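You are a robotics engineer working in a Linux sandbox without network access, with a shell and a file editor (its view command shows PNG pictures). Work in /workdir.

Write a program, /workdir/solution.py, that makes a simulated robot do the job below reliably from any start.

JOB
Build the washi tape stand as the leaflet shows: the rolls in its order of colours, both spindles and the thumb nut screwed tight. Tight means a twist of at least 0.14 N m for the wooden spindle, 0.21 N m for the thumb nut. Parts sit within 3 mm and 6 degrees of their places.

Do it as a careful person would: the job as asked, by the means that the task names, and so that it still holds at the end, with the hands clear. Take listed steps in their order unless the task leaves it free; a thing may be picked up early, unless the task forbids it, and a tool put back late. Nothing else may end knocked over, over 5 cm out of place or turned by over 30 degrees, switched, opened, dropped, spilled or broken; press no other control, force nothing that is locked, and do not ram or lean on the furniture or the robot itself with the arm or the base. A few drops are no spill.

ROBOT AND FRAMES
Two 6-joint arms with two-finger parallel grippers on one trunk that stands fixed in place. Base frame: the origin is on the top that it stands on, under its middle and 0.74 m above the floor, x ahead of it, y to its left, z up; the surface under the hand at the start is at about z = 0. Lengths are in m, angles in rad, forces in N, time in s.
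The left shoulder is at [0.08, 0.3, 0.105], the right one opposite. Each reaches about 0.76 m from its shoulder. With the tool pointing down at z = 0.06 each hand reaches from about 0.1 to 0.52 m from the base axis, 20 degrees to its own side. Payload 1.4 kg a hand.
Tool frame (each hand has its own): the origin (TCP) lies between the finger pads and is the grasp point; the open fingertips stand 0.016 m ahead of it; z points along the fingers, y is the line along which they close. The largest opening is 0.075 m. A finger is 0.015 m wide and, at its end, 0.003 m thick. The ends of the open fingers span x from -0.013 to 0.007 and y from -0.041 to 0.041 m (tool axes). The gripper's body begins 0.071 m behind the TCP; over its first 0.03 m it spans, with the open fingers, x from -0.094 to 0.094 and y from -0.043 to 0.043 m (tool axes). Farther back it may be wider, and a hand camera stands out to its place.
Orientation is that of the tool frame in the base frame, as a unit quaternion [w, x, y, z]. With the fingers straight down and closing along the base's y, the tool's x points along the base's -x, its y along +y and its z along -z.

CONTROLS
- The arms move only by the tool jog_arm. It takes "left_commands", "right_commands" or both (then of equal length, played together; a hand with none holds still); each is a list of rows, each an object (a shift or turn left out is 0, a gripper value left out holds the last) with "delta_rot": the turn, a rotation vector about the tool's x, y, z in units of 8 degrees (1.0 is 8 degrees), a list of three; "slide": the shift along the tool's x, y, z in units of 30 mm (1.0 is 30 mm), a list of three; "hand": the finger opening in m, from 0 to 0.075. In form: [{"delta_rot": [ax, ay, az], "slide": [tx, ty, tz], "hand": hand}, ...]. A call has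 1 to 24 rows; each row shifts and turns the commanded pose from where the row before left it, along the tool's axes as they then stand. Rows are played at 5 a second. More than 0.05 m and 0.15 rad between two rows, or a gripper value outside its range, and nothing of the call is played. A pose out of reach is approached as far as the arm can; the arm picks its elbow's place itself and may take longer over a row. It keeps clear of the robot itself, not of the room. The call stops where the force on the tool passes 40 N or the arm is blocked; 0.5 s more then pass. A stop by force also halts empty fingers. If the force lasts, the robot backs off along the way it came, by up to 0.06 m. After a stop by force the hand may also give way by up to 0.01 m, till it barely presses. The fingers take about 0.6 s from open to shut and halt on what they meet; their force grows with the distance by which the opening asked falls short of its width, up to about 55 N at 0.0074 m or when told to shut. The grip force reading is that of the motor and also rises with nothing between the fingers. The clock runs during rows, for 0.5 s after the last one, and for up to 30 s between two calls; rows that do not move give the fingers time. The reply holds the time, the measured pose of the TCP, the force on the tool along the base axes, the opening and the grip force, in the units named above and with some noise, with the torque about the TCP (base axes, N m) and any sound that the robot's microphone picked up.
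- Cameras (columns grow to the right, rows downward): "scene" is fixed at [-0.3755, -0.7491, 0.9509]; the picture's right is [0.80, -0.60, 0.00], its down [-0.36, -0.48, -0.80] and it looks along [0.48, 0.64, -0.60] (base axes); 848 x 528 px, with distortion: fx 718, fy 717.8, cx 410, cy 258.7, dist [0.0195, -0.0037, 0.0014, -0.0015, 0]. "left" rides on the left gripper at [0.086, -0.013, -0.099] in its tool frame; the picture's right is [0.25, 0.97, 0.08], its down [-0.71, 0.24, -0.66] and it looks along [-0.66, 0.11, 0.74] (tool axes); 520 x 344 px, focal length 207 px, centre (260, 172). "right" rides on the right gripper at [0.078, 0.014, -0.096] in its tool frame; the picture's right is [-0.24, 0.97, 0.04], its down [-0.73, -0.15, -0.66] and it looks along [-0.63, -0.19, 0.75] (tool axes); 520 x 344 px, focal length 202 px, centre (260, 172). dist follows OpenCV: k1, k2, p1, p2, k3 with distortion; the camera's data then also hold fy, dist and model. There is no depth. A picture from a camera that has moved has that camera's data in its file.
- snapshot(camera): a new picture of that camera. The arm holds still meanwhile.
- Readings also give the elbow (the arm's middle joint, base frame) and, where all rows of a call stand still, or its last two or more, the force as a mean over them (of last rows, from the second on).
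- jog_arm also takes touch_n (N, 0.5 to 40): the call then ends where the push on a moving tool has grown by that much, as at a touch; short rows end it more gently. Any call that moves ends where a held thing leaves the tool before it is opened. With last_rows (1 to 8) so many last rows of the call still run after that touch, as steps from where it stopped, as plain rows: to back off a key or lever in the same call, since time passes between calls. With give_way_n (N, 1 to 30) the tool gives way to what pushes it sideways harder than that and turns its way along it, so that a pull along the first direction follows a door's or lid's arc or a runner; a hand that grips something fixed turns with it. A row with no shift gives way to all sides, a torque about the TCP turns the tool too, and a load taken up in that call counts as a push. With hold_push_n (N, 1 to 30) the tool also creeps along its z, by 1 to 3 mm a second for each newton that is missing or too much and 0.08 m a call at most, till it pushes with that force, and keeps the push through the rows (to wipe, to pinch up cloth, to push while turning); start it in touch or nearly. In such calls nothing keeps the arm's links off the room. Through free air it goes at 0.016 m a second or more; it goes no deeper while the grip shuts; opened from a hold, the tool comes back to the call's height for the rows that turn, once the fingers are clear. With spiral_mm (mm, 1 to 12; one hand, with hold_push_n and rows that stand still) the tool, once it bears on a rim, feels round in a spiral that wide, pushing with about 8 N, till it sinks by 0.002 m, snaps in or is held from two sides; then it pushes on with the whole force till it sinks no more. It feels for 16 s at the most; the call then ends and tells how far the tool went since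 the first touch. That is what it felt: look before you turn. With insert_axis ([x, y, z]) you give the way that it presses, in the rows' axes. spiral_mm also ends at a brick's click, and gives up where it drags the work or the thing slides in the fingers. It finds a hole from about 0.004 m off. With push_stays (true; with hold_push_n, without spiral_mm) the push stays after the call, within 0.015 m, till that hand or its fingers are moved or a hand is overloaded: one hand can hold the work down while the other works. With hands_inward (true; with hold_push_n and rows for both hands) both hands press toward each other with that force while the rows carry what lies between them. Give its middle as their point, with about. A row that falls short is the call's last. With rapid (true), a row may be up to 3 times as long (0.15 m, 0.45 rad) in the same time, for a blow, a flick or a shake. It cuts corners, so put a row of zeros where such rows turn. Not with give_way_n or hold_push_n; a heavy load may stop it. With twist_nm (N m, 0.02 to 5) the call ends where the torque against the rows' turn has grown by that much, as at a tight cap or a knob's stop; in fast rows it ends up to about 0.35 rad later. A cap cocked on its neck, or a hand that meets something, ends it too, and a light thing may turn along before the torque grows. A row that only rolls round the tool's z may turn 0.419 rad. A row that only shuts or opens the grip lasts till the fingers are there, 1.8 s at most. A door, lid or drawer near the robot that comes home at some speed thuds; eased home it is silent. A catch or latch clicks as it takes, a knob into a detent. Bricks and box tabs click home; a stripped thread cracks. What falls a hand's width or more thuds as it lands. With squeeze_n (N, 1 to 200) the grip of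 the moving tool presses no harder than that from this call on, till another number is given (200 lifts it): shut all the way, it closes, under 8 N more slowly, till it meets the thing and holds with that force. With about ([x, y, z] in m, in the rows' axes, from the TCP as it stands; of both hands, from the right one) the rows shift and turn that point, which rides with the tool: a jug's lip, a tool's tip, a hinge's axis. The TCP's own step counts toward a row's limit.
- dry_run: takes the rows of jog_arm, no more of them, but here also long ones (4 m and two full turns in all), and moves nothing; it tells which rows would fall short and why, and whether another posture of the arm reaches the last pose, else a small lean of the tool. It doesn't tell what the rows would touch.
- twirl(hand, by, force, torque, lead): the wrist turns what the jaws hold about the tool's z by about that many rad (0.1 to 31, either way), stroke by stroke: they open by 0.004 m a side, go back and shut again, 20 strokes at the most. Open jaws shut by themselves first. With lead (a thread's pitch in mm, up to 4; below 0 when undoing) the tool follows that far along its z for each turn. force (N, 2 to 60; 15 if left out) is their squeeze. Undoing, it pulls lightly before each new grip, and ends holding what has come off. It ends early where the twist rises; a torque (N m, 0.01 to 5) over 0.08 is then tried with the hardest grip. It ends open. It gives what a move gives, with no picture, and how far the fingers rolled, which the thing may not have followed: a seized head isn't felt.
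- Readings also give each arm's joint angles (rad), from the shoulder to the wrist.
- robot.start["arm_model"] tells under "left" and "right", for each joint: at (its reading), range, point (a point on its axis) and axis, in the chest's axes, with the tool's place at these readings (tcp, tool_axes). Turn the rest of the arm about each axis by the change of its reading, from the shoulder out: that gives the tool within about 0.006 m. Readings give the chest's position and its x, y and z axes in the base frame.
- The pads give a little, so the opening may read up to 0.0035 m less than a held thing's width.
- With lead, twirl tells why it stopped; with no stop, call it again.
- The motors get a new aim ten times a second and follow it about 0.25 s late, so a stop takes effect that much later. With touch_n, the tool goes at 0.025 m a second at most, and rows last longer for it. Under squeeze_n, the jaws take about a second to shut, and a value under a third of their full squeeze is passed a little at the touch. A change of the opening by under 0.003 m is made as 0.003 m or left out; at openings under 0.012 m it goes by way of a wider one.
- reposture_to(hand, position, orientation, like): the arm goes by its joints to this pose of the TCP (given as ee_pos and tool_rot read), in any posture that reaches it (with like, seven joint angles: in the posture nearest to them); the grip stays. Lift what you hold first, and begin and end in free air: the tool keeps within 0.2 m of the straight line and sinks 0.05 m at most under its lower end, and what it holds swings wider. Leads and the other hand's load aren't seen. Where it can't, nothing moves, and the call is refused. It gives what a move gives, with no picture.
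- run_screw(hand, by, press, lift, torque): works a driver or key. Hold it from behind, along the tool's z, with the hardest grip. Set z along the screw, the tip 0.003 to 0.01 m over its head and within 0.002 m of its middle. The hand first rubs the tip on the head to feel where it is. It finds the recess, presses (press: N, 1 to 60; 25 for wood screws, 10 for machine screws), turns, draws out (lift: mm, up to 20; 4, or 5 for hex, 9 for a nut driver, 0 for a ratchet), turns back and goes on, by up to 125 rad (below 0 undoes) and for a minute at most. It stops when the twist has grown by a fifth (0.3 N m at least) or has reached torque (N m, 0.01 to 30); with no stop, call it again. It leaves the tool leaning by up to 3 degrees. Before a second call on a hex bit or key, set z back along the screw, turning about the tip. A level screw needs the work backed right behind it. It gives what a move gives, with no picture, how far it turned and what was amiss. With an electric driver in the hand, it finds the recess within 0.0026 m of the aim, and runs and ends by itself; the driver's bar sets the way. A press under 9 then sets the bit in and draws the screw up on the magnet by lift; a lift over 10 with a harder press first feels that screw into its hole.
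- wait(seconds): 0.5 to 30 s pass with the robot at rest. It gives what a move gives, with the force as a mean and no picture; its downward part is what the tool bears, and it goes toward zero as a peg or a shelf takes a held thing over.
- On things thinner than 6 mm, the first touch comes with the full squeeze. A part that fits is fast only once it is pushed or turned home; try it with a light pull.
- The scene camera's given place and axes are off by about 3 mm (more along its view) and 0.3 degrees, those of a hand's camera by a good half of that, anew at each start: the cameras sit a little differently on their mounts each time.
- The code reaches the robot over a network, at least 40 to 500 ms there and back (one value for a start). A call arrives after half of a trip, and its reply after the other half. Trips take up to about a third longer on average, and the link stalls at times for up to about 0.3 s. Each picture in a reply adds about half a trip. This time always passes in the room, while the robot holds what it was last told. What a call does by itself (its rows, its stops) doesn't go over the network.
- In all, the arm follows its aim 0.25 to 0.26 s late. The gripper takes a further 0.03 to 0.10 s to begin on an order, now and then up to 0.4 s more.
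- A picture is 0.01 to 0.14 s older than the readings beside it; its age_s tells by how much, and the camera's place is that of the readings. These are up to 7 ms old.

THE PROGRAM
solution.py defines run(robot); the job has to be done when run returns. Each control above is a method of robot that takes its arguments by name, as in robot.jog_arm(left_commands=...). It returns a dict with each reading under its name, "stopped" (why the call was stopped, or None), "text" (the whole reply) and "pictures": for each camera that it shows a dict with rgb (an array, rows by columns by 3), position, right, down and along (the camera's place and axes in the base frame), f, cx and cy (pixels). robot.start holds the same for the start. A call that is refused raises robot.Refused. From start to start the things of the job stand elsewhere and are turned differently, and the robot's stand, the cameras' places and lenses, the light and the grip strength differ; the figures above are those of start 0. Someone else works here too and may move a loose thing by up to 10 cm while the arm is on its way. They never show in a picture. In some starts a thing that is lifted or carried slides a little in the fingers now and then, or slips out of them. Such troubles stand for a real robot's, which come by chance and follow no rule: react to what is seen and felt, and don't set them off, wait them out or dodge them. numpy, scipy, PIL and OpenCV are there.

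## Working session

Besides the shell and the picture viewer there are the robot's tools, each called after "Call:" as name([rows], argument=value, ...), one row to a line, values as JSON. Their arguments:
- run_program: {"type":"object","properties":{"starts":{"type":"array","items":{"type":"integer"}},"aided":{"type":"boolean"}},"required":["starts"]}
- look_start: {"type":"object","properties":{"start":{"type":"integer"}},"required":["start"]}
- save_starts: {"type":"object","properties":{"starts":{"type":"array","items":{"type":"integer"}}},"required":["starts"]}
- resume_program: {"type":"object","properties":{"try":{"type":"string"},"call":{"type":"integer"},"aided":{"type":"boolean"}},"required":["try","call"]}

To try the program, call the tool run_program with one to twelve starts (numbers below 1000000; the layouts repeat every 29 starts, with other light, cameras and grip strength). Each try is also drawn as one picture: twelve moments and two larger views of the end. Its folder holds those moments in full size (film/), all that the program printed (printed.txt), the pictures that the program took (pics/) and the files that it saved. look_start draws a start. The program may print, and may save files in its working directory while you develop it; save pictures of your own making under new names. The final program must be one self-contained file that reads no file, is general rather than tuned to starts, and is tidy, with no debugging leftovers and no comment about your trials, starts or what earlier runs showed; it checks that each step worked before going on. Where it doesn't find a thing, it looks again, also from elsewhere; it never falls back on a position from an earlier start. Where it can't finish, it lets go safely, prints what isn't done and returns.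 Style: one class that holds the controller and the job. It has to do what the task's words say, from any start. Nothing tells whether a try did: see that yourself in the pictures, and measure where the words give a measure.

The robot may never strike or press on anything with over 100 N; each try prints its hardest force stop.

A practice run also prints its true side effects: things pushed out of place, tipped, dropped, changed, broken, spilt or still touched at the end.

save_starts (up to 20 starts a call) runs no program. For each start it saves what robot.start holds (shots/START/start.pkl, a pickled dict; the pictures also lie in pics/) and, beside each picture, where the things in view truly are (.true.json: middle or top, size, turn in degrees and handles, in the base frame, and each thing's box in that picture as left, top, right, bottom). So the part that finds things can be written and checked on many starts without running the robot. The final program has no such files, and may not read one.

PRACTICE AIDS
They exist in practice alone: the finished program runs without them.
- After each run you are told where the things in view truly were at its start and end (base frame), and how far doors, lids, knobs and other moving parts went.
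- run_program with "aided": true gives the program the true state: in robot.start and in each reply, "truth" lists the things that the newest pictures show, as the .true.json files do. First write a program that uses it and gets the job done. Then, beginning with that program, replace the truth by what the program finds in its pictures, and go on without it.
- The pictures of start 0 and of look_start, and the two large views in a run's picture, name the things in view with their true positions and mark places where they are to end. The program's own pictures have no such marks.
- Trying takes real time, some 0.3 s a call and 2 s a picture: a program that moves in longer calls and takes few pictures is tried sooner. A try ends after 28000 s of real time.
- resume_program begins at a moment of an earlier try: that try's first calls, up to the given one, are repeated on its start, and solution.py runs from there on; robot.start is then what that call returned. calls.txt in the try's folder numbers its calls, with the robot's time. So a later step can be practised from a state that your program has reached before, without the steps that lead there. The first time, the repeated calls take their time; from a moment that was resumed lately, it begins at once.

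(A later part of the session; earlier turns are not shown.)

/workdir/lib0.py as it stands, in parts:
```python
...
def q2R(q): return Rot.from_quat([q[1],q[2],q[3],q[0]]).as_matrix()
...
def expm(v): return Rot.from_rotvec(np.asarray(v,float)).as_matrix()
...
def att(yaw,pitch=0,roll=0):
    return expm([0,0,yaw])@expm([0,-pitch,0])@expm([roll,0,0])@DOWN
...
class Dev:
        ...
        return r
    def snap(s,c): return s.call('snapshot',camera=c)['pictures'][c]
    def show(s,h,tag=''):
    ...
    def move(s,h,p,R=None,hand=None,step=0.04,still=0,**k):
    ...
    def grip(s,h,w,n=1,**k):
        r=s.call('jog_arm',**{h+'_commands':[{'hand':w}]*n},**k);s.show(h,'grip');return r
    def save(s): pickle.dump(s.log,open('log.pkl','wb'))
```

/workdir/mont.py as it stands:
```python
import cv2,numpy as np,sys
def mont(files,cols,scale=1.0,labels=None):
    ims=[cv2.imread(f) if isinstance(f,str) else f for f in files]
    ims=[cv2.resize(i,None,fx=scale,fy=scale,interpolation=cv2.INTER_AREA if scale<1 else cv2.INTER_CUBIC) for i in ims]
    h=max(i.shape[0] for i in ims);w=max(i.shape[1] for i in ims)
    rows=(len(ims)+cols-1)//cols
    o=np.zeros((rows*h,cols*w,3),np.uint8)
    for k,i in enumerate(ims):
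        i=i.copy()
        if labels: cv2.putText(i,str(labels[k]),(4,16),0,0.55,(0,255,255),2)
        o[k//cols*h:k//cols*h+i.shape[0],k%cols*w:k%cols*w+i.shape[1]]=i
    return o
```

View /workdir/tmp/m1.jpg

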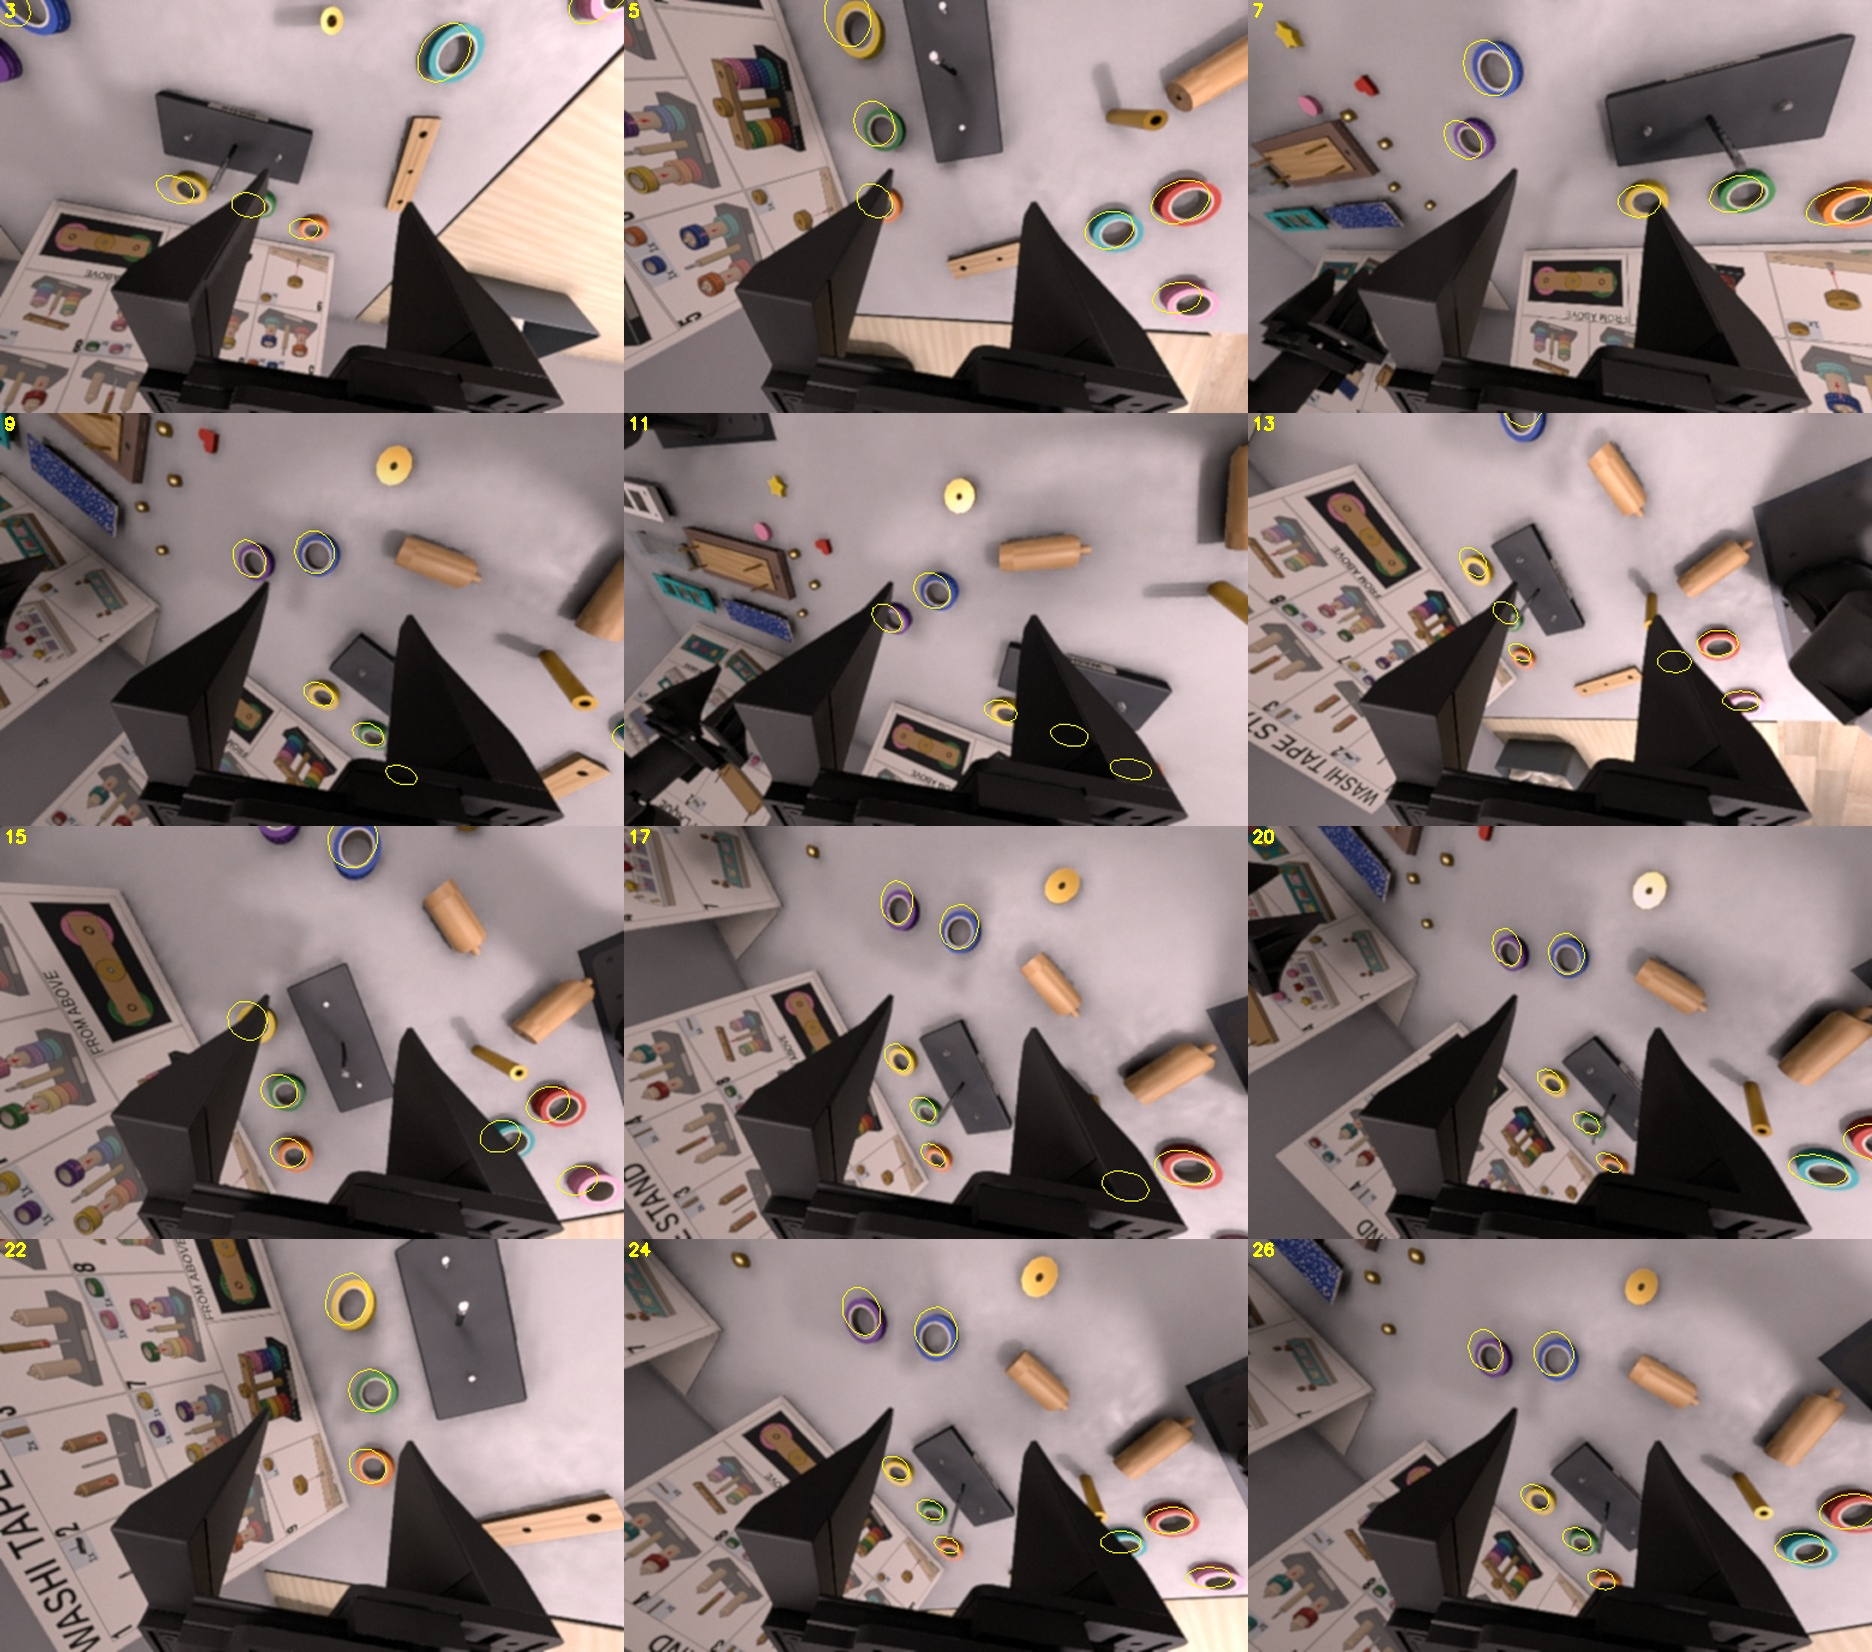

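```bash
cd /workdir && cat > solution.py <<'E'
import sys; sys.path.insert(0,'/workdir')
from lib0 import *
def run(robot):
    sys.stdout=open('out.txt','w')
    d=Dev(robot)
    h='left'
    T=robot.start['truth']
    def get(n): return [np.array(t['centre']) for t in T if n in t['name']]
    def over(c,z,yaw=0,pitch=0.0,back=0.0):
        az=np.arctan2(c[1]-0.3,c[0]-0.06)
        R=att(az,pitch)@expm([0,0,yaw])
        p=np.array([c[0],c[1],z])-R[:,0]*back
        d.move(h,[*d.cmd[h][0][:2],max(0.135,d.cmd[h][0][2])])
        d.move(h,[p[0],p[1],max(0.135,z)],R)
        d.move(h,p,R,still=1);d.snap(h)
    b=get('base')[0]
    for y in (0,1.2,-1.2): over(b,0.135,y,0.0,0.01)
    over(b,0.135,0,0.4,-0.06)
    for y in (0,1.3,-1.3): over(get('spindle')[1],0.055,y,0,0.02)
    for y in (0,1.3): over(get('nut')[0],0.04,y,0,0.01)
    for y in (0,1.3): over(get('tube')[0],0.09,y,0,0.01)
    for y in (0,1.3): over(get('blue')[0],0.04,y,0,0.01)
    for y in (0,1.3): over(get('bar')[0],0.04,y,0,0.01)
    d.move(h,[*d.cmd[h][0][:2],0.135])
    d.move(h,[0.27,0.5,0.135],att(0.6))
    for w in (0.075,0.06,0.044,0.028,0.014,0.006,0):
        d.grip(h,w,3);d.snap(h)
    d.grip(h,0.03,3)
    d.move(h,[0.25,0.1,0.15],att(-0.8))
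    d.move('right',[0.33,-0.27,0.2],att(0.3,0.3))
    d.move('right',[0.25,-0.12,0.18],att(1.45,0.6))
    for y in (-1.57,0,-0.8):
        d.move(h,[0.25,0.1,0.15],att(y),still=1);d.snap('right');d.snap('scene');d.snap(h)
    d.move(h,[0.25,0.1,0.15],att(-1.57),hand=0.075,still=1);d.snap('right');d.snap('scene');d.snap(h)
    d.save()
E
```

```text
(no output)
```

Call:
run_program(starts=[33], aided=true)

```text
start 33: the program ran to its end; ended at 114 s after 96 calls; force stops 0; side effects: none; picture: runs/006_start33/film.png
truly, at the start (base frame, m): iron stand base middle [0.347, 0.172, 0.049], turned -94.0 degrees; brass tube middle [0.218, 0.248, 0.031], turned -50.0 degrees; red dotty washi roll middle [0.166, 0.341, 0.006], turned 44.0 degrees; orange dotty washi roll middle [0.468, 0.283, 0.006], turned 30.0 degrees; yellow dotty washi roll middle [0.427, 0.11, 0.006], turned 102.0 degrees; green dotty washi roll middle [0.436, 0.201, 0.006], turned -41.0 degrees; teal dotty washi roll middle [0.224, 0.362, 0.006], turned 131.0 degrees; blue dotty washi roll middle [0.255, 0.008, 0.006], turned 159.0 degrees; purple dotty washi roll middle [0.306, -0.057, 0.006], turned -53.0 degrees; pink dotty washi roll middle [0.159, 0.459, 0.006], turned 9.0 degrees; keeper bar middle [0.345, 0.379, 0.004], turned -171.0 degrees; wooden spindle middle [0.144, 0.23, 0.013], turned -158.0 degrees; wooden spindle middle [0.198, 0.111, 0.013], turned 101.0 degrees; thumb nut middle [0.153, 0.03, 0.006], turned 22.0 degrees; starry backing board middle [0.366, -0.355, 0.014], turned -97.0 degrees; brass press cap middle [0.334, -0.24, 0.005], turned 100.0 degrees
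truly, at the end (base frame, m): iron stand base middle [0.347, 0.172, 0.049], turned -94.0 degrees; brass tube middle [0.218, 0.248, 0.031], turned -50.0 degrees; red dotty washi roll middle [0.166, 0.341, 0.006], turned 44.0 degrees; orange dotty washi roll middle [0.468, 0.283, 0.006], turned 30.0 degrees; yellow dotty washi roll middle [0.427, 0.11, 0.006], turned 102.0 degrees; green dotty washi roll middle [0.436, 0.201, 0.006], turned -41.0 degrees; teal dotty washi roll middle [0.224, 0.362, 0.006], turned 131.0 degrees; blue dotty washi roll middle [0.255, 0.008, 0.006], turned 159.0 degrees; purple dotty washi roll middle [0.306, -0.057, 0.006], turned -53.0 degrees; pink dotty washi roll middle [0.159, 0.459, 0.006], turned 9.0 degrees; keeper bar middle [0.345, 0.379, 0.004], turned -171.0 degrees; wooden spindle middle [0.144, 0.23, 0.013], turned -158.0 degrees; wooden spindle middle [0.198, 0.111, 0.013], turned 101.0 degrees; thumb nut middle [0.153, 0.03, 0.006], turned 22.0 degrees; red heart charm middle [0.214, -0.154, 0.003], turned -130.0 degrees; brass press cap middle [0.276, -0.193, 0.005], turned 95.0 degrees
```

```bash
cd /workdir && cat > sh.py <<'E'
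import sys,glob,os
from mont import *
# usage: sh.py run first last cols scale [gamma]
run=glob.glob('runs/'+sys.argv[1]+'*')[0] if not os.path.isdir('runs/'+sys.argv[1]) else 'runs/'+sys.argv[1]
fs=sorted(glob.glob(run+'/pics/*.png'),key=lambda f:int(os.path.basename(f).split('_')[0]))
fs=fs[int(sys.argv[2]):int(sys.argv[3]) or None]
g=float(sys.argv[6]) if len(sys.argv)>6 else 1
ims=[(255*(cv2.resize(cv2.imread(f),(520,344),interpolation=cv2.INTER_AREA)/255.)**g).astype(np.uint8) for f in fs]
cv2.imwrite('tmp/m1.jpg',mont(ims,int(sys.argv[4]),float(sys.argv[5]),[os.path.basename(f)[:-4] for f in fs]))
E
python3 sh.py 006 3 18 3 1.25; cp tmp/m1.jpg tmp/m2.jpg; python3 sh.py 006 20 37 4 0.95 0.6
```

```text
(no output)
```

View /workdir/tmp/m2.jpg

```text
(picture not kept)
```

View /workdir/tmp/m1.jpg

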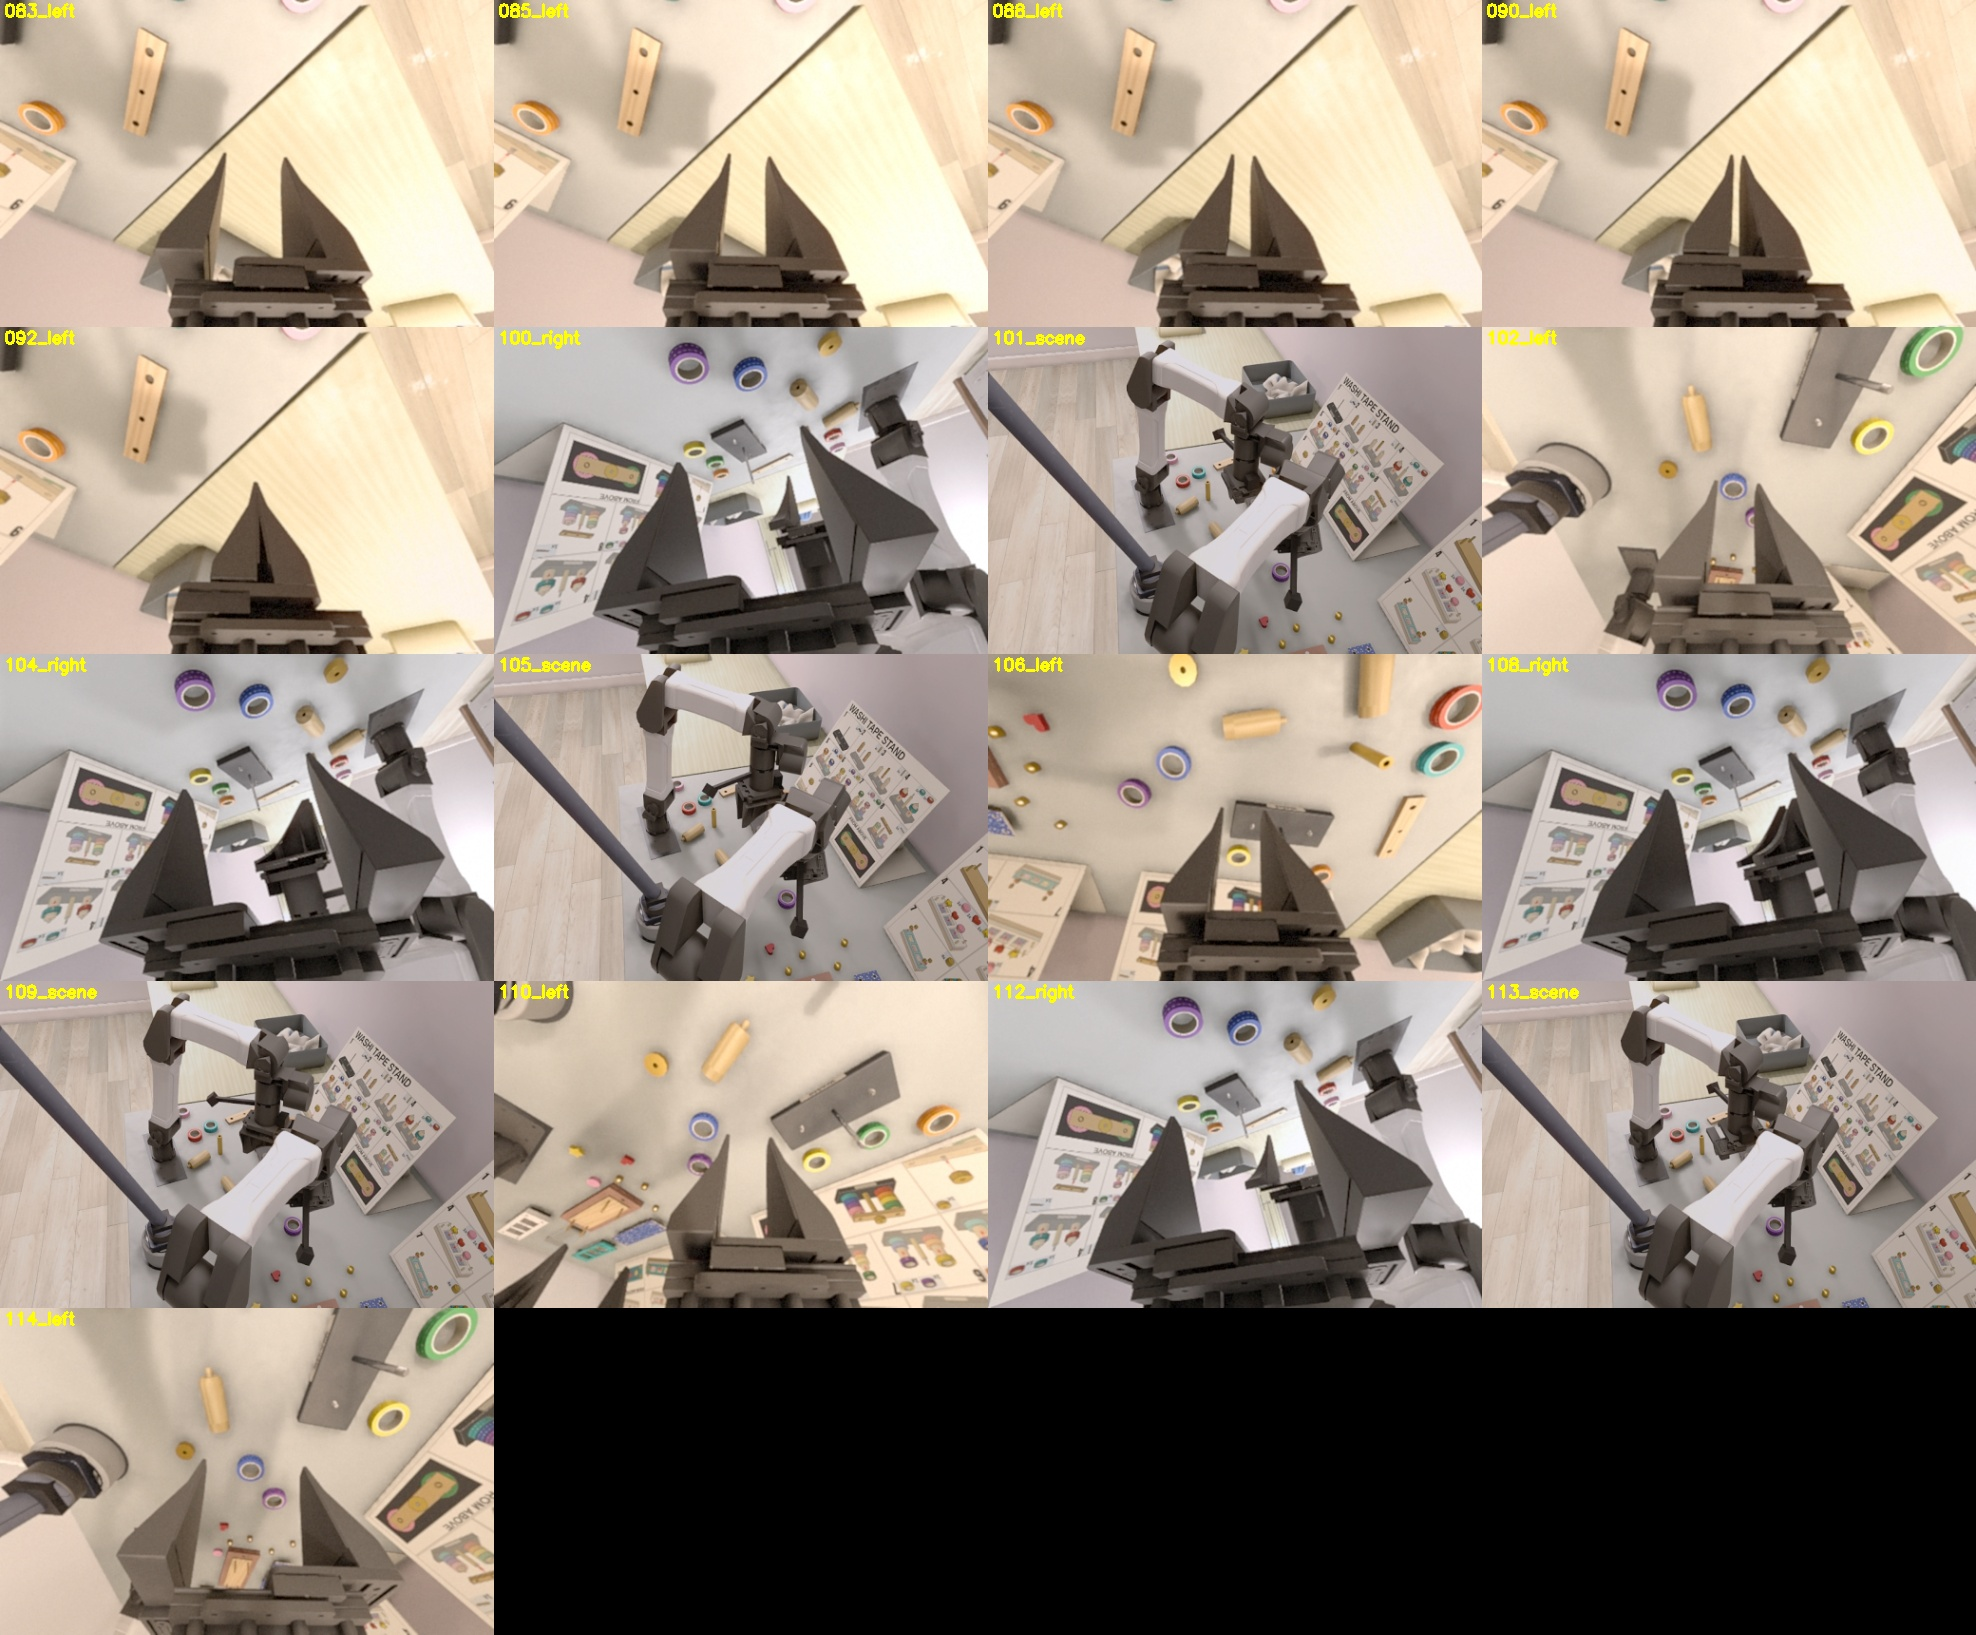

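```bash
cd /workdir && cat > v2.py <<'E'
from lib0 import *
from mont import *
log=pickle.load(open('runs/006_start33/log.pkl','rb'))
ims=[]
for k,(n,a,r) in enumerate(log):
    if 'time' in r: last=r
    if n=='snapshot' and 'left' in r['pictures'] and 60<k<82 and (last['left_finger_gap']>0.07 or abs(last['left_finger_gap']-0.014)<0.002):
        p=r['pictures']['left'];im=p['rgb'][140:344,110:440,::-1].copy()
        print(k,last['left_finger_gap'])
        im=(255*(im/255.)**0.55).astype(np.uint8)
        im=cv2.resize(im,None,fx=4,fy=4,interpolation=cv2.INTER_CUBIC)
        for u in range(120,440,20):
            cv2.putText(im,str(u),((u-110)*4-14,12),0,0.45,(255,0,0))
            for v in range(160,344,20):
                cv2.circle(im,((u-110)*4,(v-140)*4),1,(255,0,0),-1)
                cv2.putText(im,str(v),(0,(v-140)*4+4),0,0.45,(255,0,0))
        ims.append(im)
cv2.imwrite('tmp/m1.jpg',mont(ims[-2:],1))
E
python3 v2.py
```

```text
64 0.075
72 0.0141
```

View /workdir/tmp/m1.jpg

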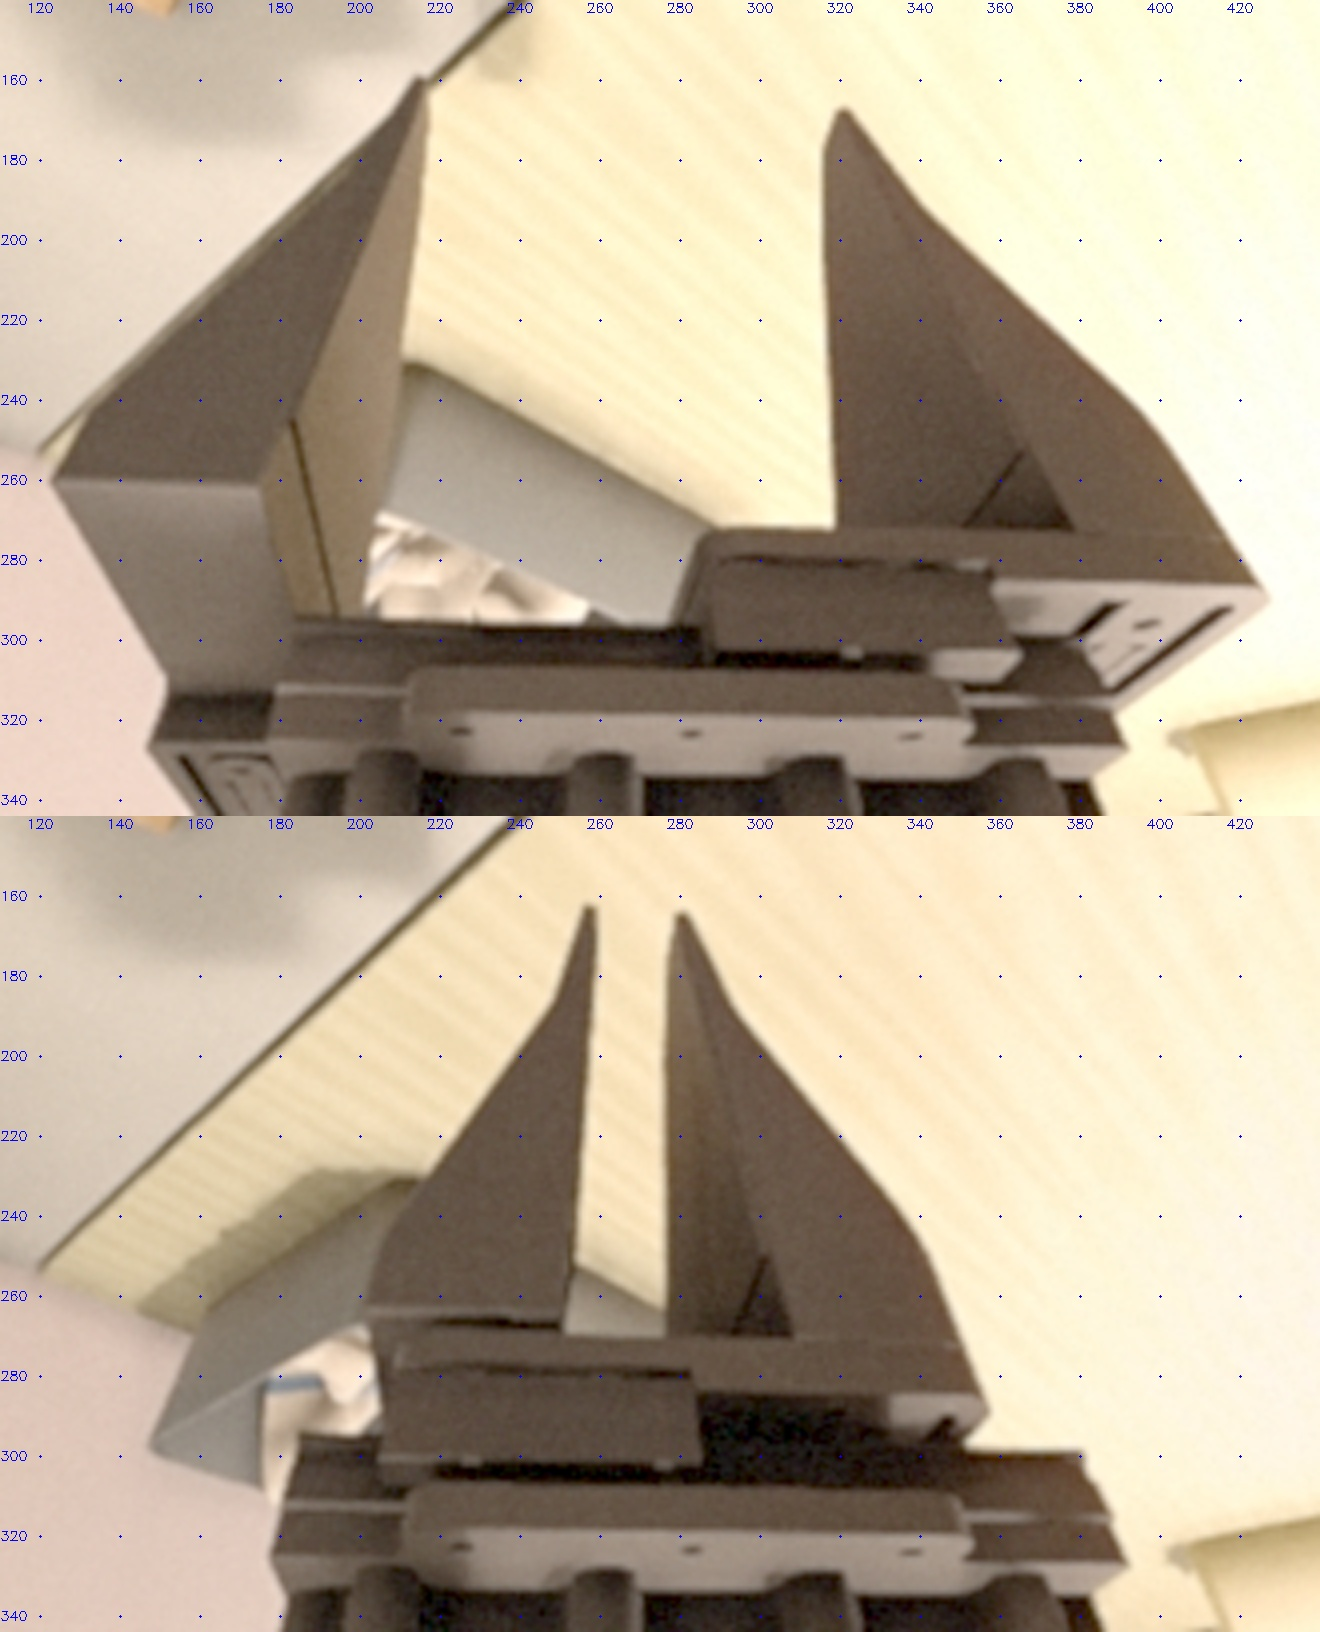

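```bash
cd /workdir && cat > v3.py <<'E'
from lib0 import *
from mont import *
log=pickle.load(open('runs/006_start33/log.pkl','rb'))
s=log[0][2];p=s['pictures']['left'];R=q2R(s['left_tool_rot']);t=np.array(s['left_ee_pos'])
Rc=R.T@np.c_[p['right'],p['down'],p['along']];pc=R.T@(p['position']-t)
def ray(u,v): 
    d=Rc@np.array([(u/4+110-260)/p['f'],(v/4+140-172)/p['f'],1]);return d/np.linalg.norm(d)
def tri(a,b,sg):
    A=np.zeros((3,3));B=np.zeros(3)
    for uv,g in ((a,0.075),(b,0.0141)):
        d=ray(*uv);o=pc-np.array([0,sg*g/2,0]);M=np.eye(3)-np.outer(d,d);A+=M;B+=M@o
    return np.linalg.solve(A,B)*1e3
for n,a,b,sg in [('tip',(419,77),(590,89),-1),('outer',(53,480),(367,489),-1),('inner',(260,485),(567,491),-1),('sh',(95,405),(385,414),-1),('tip',(844,108),(682,96),1),('kink',(922,207),(737,197),1),('sh',(1145,412),(915,409),1),('corner',(1260,585),(985,580),1),('pad',(1022,452),(765,444),1),('blk',(995,572),(693,552),1)]:
    print(n,sg,tri(a,b,sg).round(1))
for i in range(0,40,3):
    s=pickle.load(open(f'shots/{i}/start.pkl','rb'))
    o=[]
    for h in ('left','right'):
        p=s['pictures'][h];R=q2R(s[h+'_tool_rot']);t=np.array(s[h+'_ee_pos'])
        o+=[(R.T@(p['position']-t)*1e3).round(0),(R.T@p['along']).round(2)]
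    print(i,*o)
for i in range(29):
    s=pickle.load(open(f'shots/{i}/start.pkl','rb'))
    if abs(s['left_ee_pos'][0]-0.4)+abs(s['left_ee_pos'][1]-0.295)+abs(s['left_ee_pos'][2]-0.115)>0.03 or abs(s['right_ee_pos'][0]-0.4)+abs(s['right_ee_pos'][1]+0.295)+abs(s['right_ee_pos'][2]-0.115)>0.03: print(i,s['left_ee_pos'],s['left_joint angles'],s['right_ee_pos'],s['right_joint angles'])
# side view of the left gripper
ims=[]
for k,(n,a,r) in enumerate(log):
    if 'time' in r: last=r
    if n=='snapshot' and 'right' in r['pictures']:
        p=r['pictures']['right']
        im=p['rgb'][140:280,250:370,::-1]
        ims.append((255*(im/255.)**0.5).astype(np.uint8))
cv2.imwrite('tmp/m1.jpg',mont(ims,4,4))
E
python3 v3.py
```

```text
tip -1 [ 6.4 -2.9 17.3]
outer -1 [  5.5 -26.5 -57.7]
inner -1 [  7.1  -6.2 -58.2]
sh -1 [  6.  -26.2 -49.5]
tip 1 [ 6.2 -0.1 17.6]
kink 1 [ 4.7  6.3 -7.5]
sh 1 [  3.7  23.  -43.7]
corner 1 [  4.   23.  -64.1]
pad 1 [  5.8   2.1 -50.9]
blk 1 [  7.5  -8.  -64.4]
0 [ 86. -14. -98.] [-0.66  0.11  0.74] [ 79.  16. -96.] [-0.64 -0.19  0.75]
3 [ 76. -13. -97.] [-0.7   0.16  0.7 ] [ 75.  13. -95.] [-0.65 -0.11  0.75]
6 [ 85. -15. -99.] [-0.68  0.08  0.73] [  86.   20. -101.] [-0.58 -0.12  0.81]
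9 [ 80. -15. -99.] [-0.59  0.14  0.8 ] [ 79.  13. -96.] [-0.61 -0.08  0.79]
12 [ 81. -18. -97.] [-0.69  0.18  0.7 ] [ 84.  19. -99.] [-0.63 -0.2   0.75]
15 [ 75. -13. -97.] [-0.64  0.11  0.76] [  86.   18. -101.] [-0.6  -0.12  0.79]
18 [ 73. -19. -96.] [-0.66  0.07  0.75] [ 79.  18. -97.] [-0.62 -0.17  0.77]
21 [  82.  -15. -100.] [-0.66  0.09  0.74] [  80.   17. -100.] [-0.7  -0.1   0.71]
24 [ 77. -16. -97.] [-0.6   0.08  0.8 ] [ 79.  17. -95.] [-0.71 -0.09  0.7 ]
27 [ 77. -16. -97.] [-0.72  0.09  0.69] [ 76.  14. -96.] [-0.63 -0.07  0.77]
30 [ 76. -15. -98.] [-0.68  0.11  0.73] [ 84.  22. -98.] [-0.61 -0.16  0.78]
33 [  85.  -19. -100.] [-0.59  0.08  0.8 ] [  79.   21. -100.] [-0.69 -0.18  0.7 ]
36 [ 83. -19. -96.] [-0.64  0.14  0.76] [ 79.  21. -95.] [-0.7  -0.1   0.71]
39 [ 75. -10. -96.] [-0.71  0.13  0.69] [ 81.  15. -99.] [-0.63 -0.18  0.76]
15 [0.1905, 0.6313, 0.1127] [-1.084, 0.38, 0.0, 1.419, 1.325, 1.578, -1.077] [0.3976, -0.2948, 0.1212] [0.009, 0.456, 0.0, 1.285, 1.428, 1.56, 0.012]
24 [0.1894, 0.631, 0.1059] [-1.084, 0.38, 0.0, 1.445, 1.3, 1.581, -1.077] [0.3987, -0.2942, 0.1213] [0.01, 0.449, 0.0, 1.29, 1.417, 1.557, 0.007]
```

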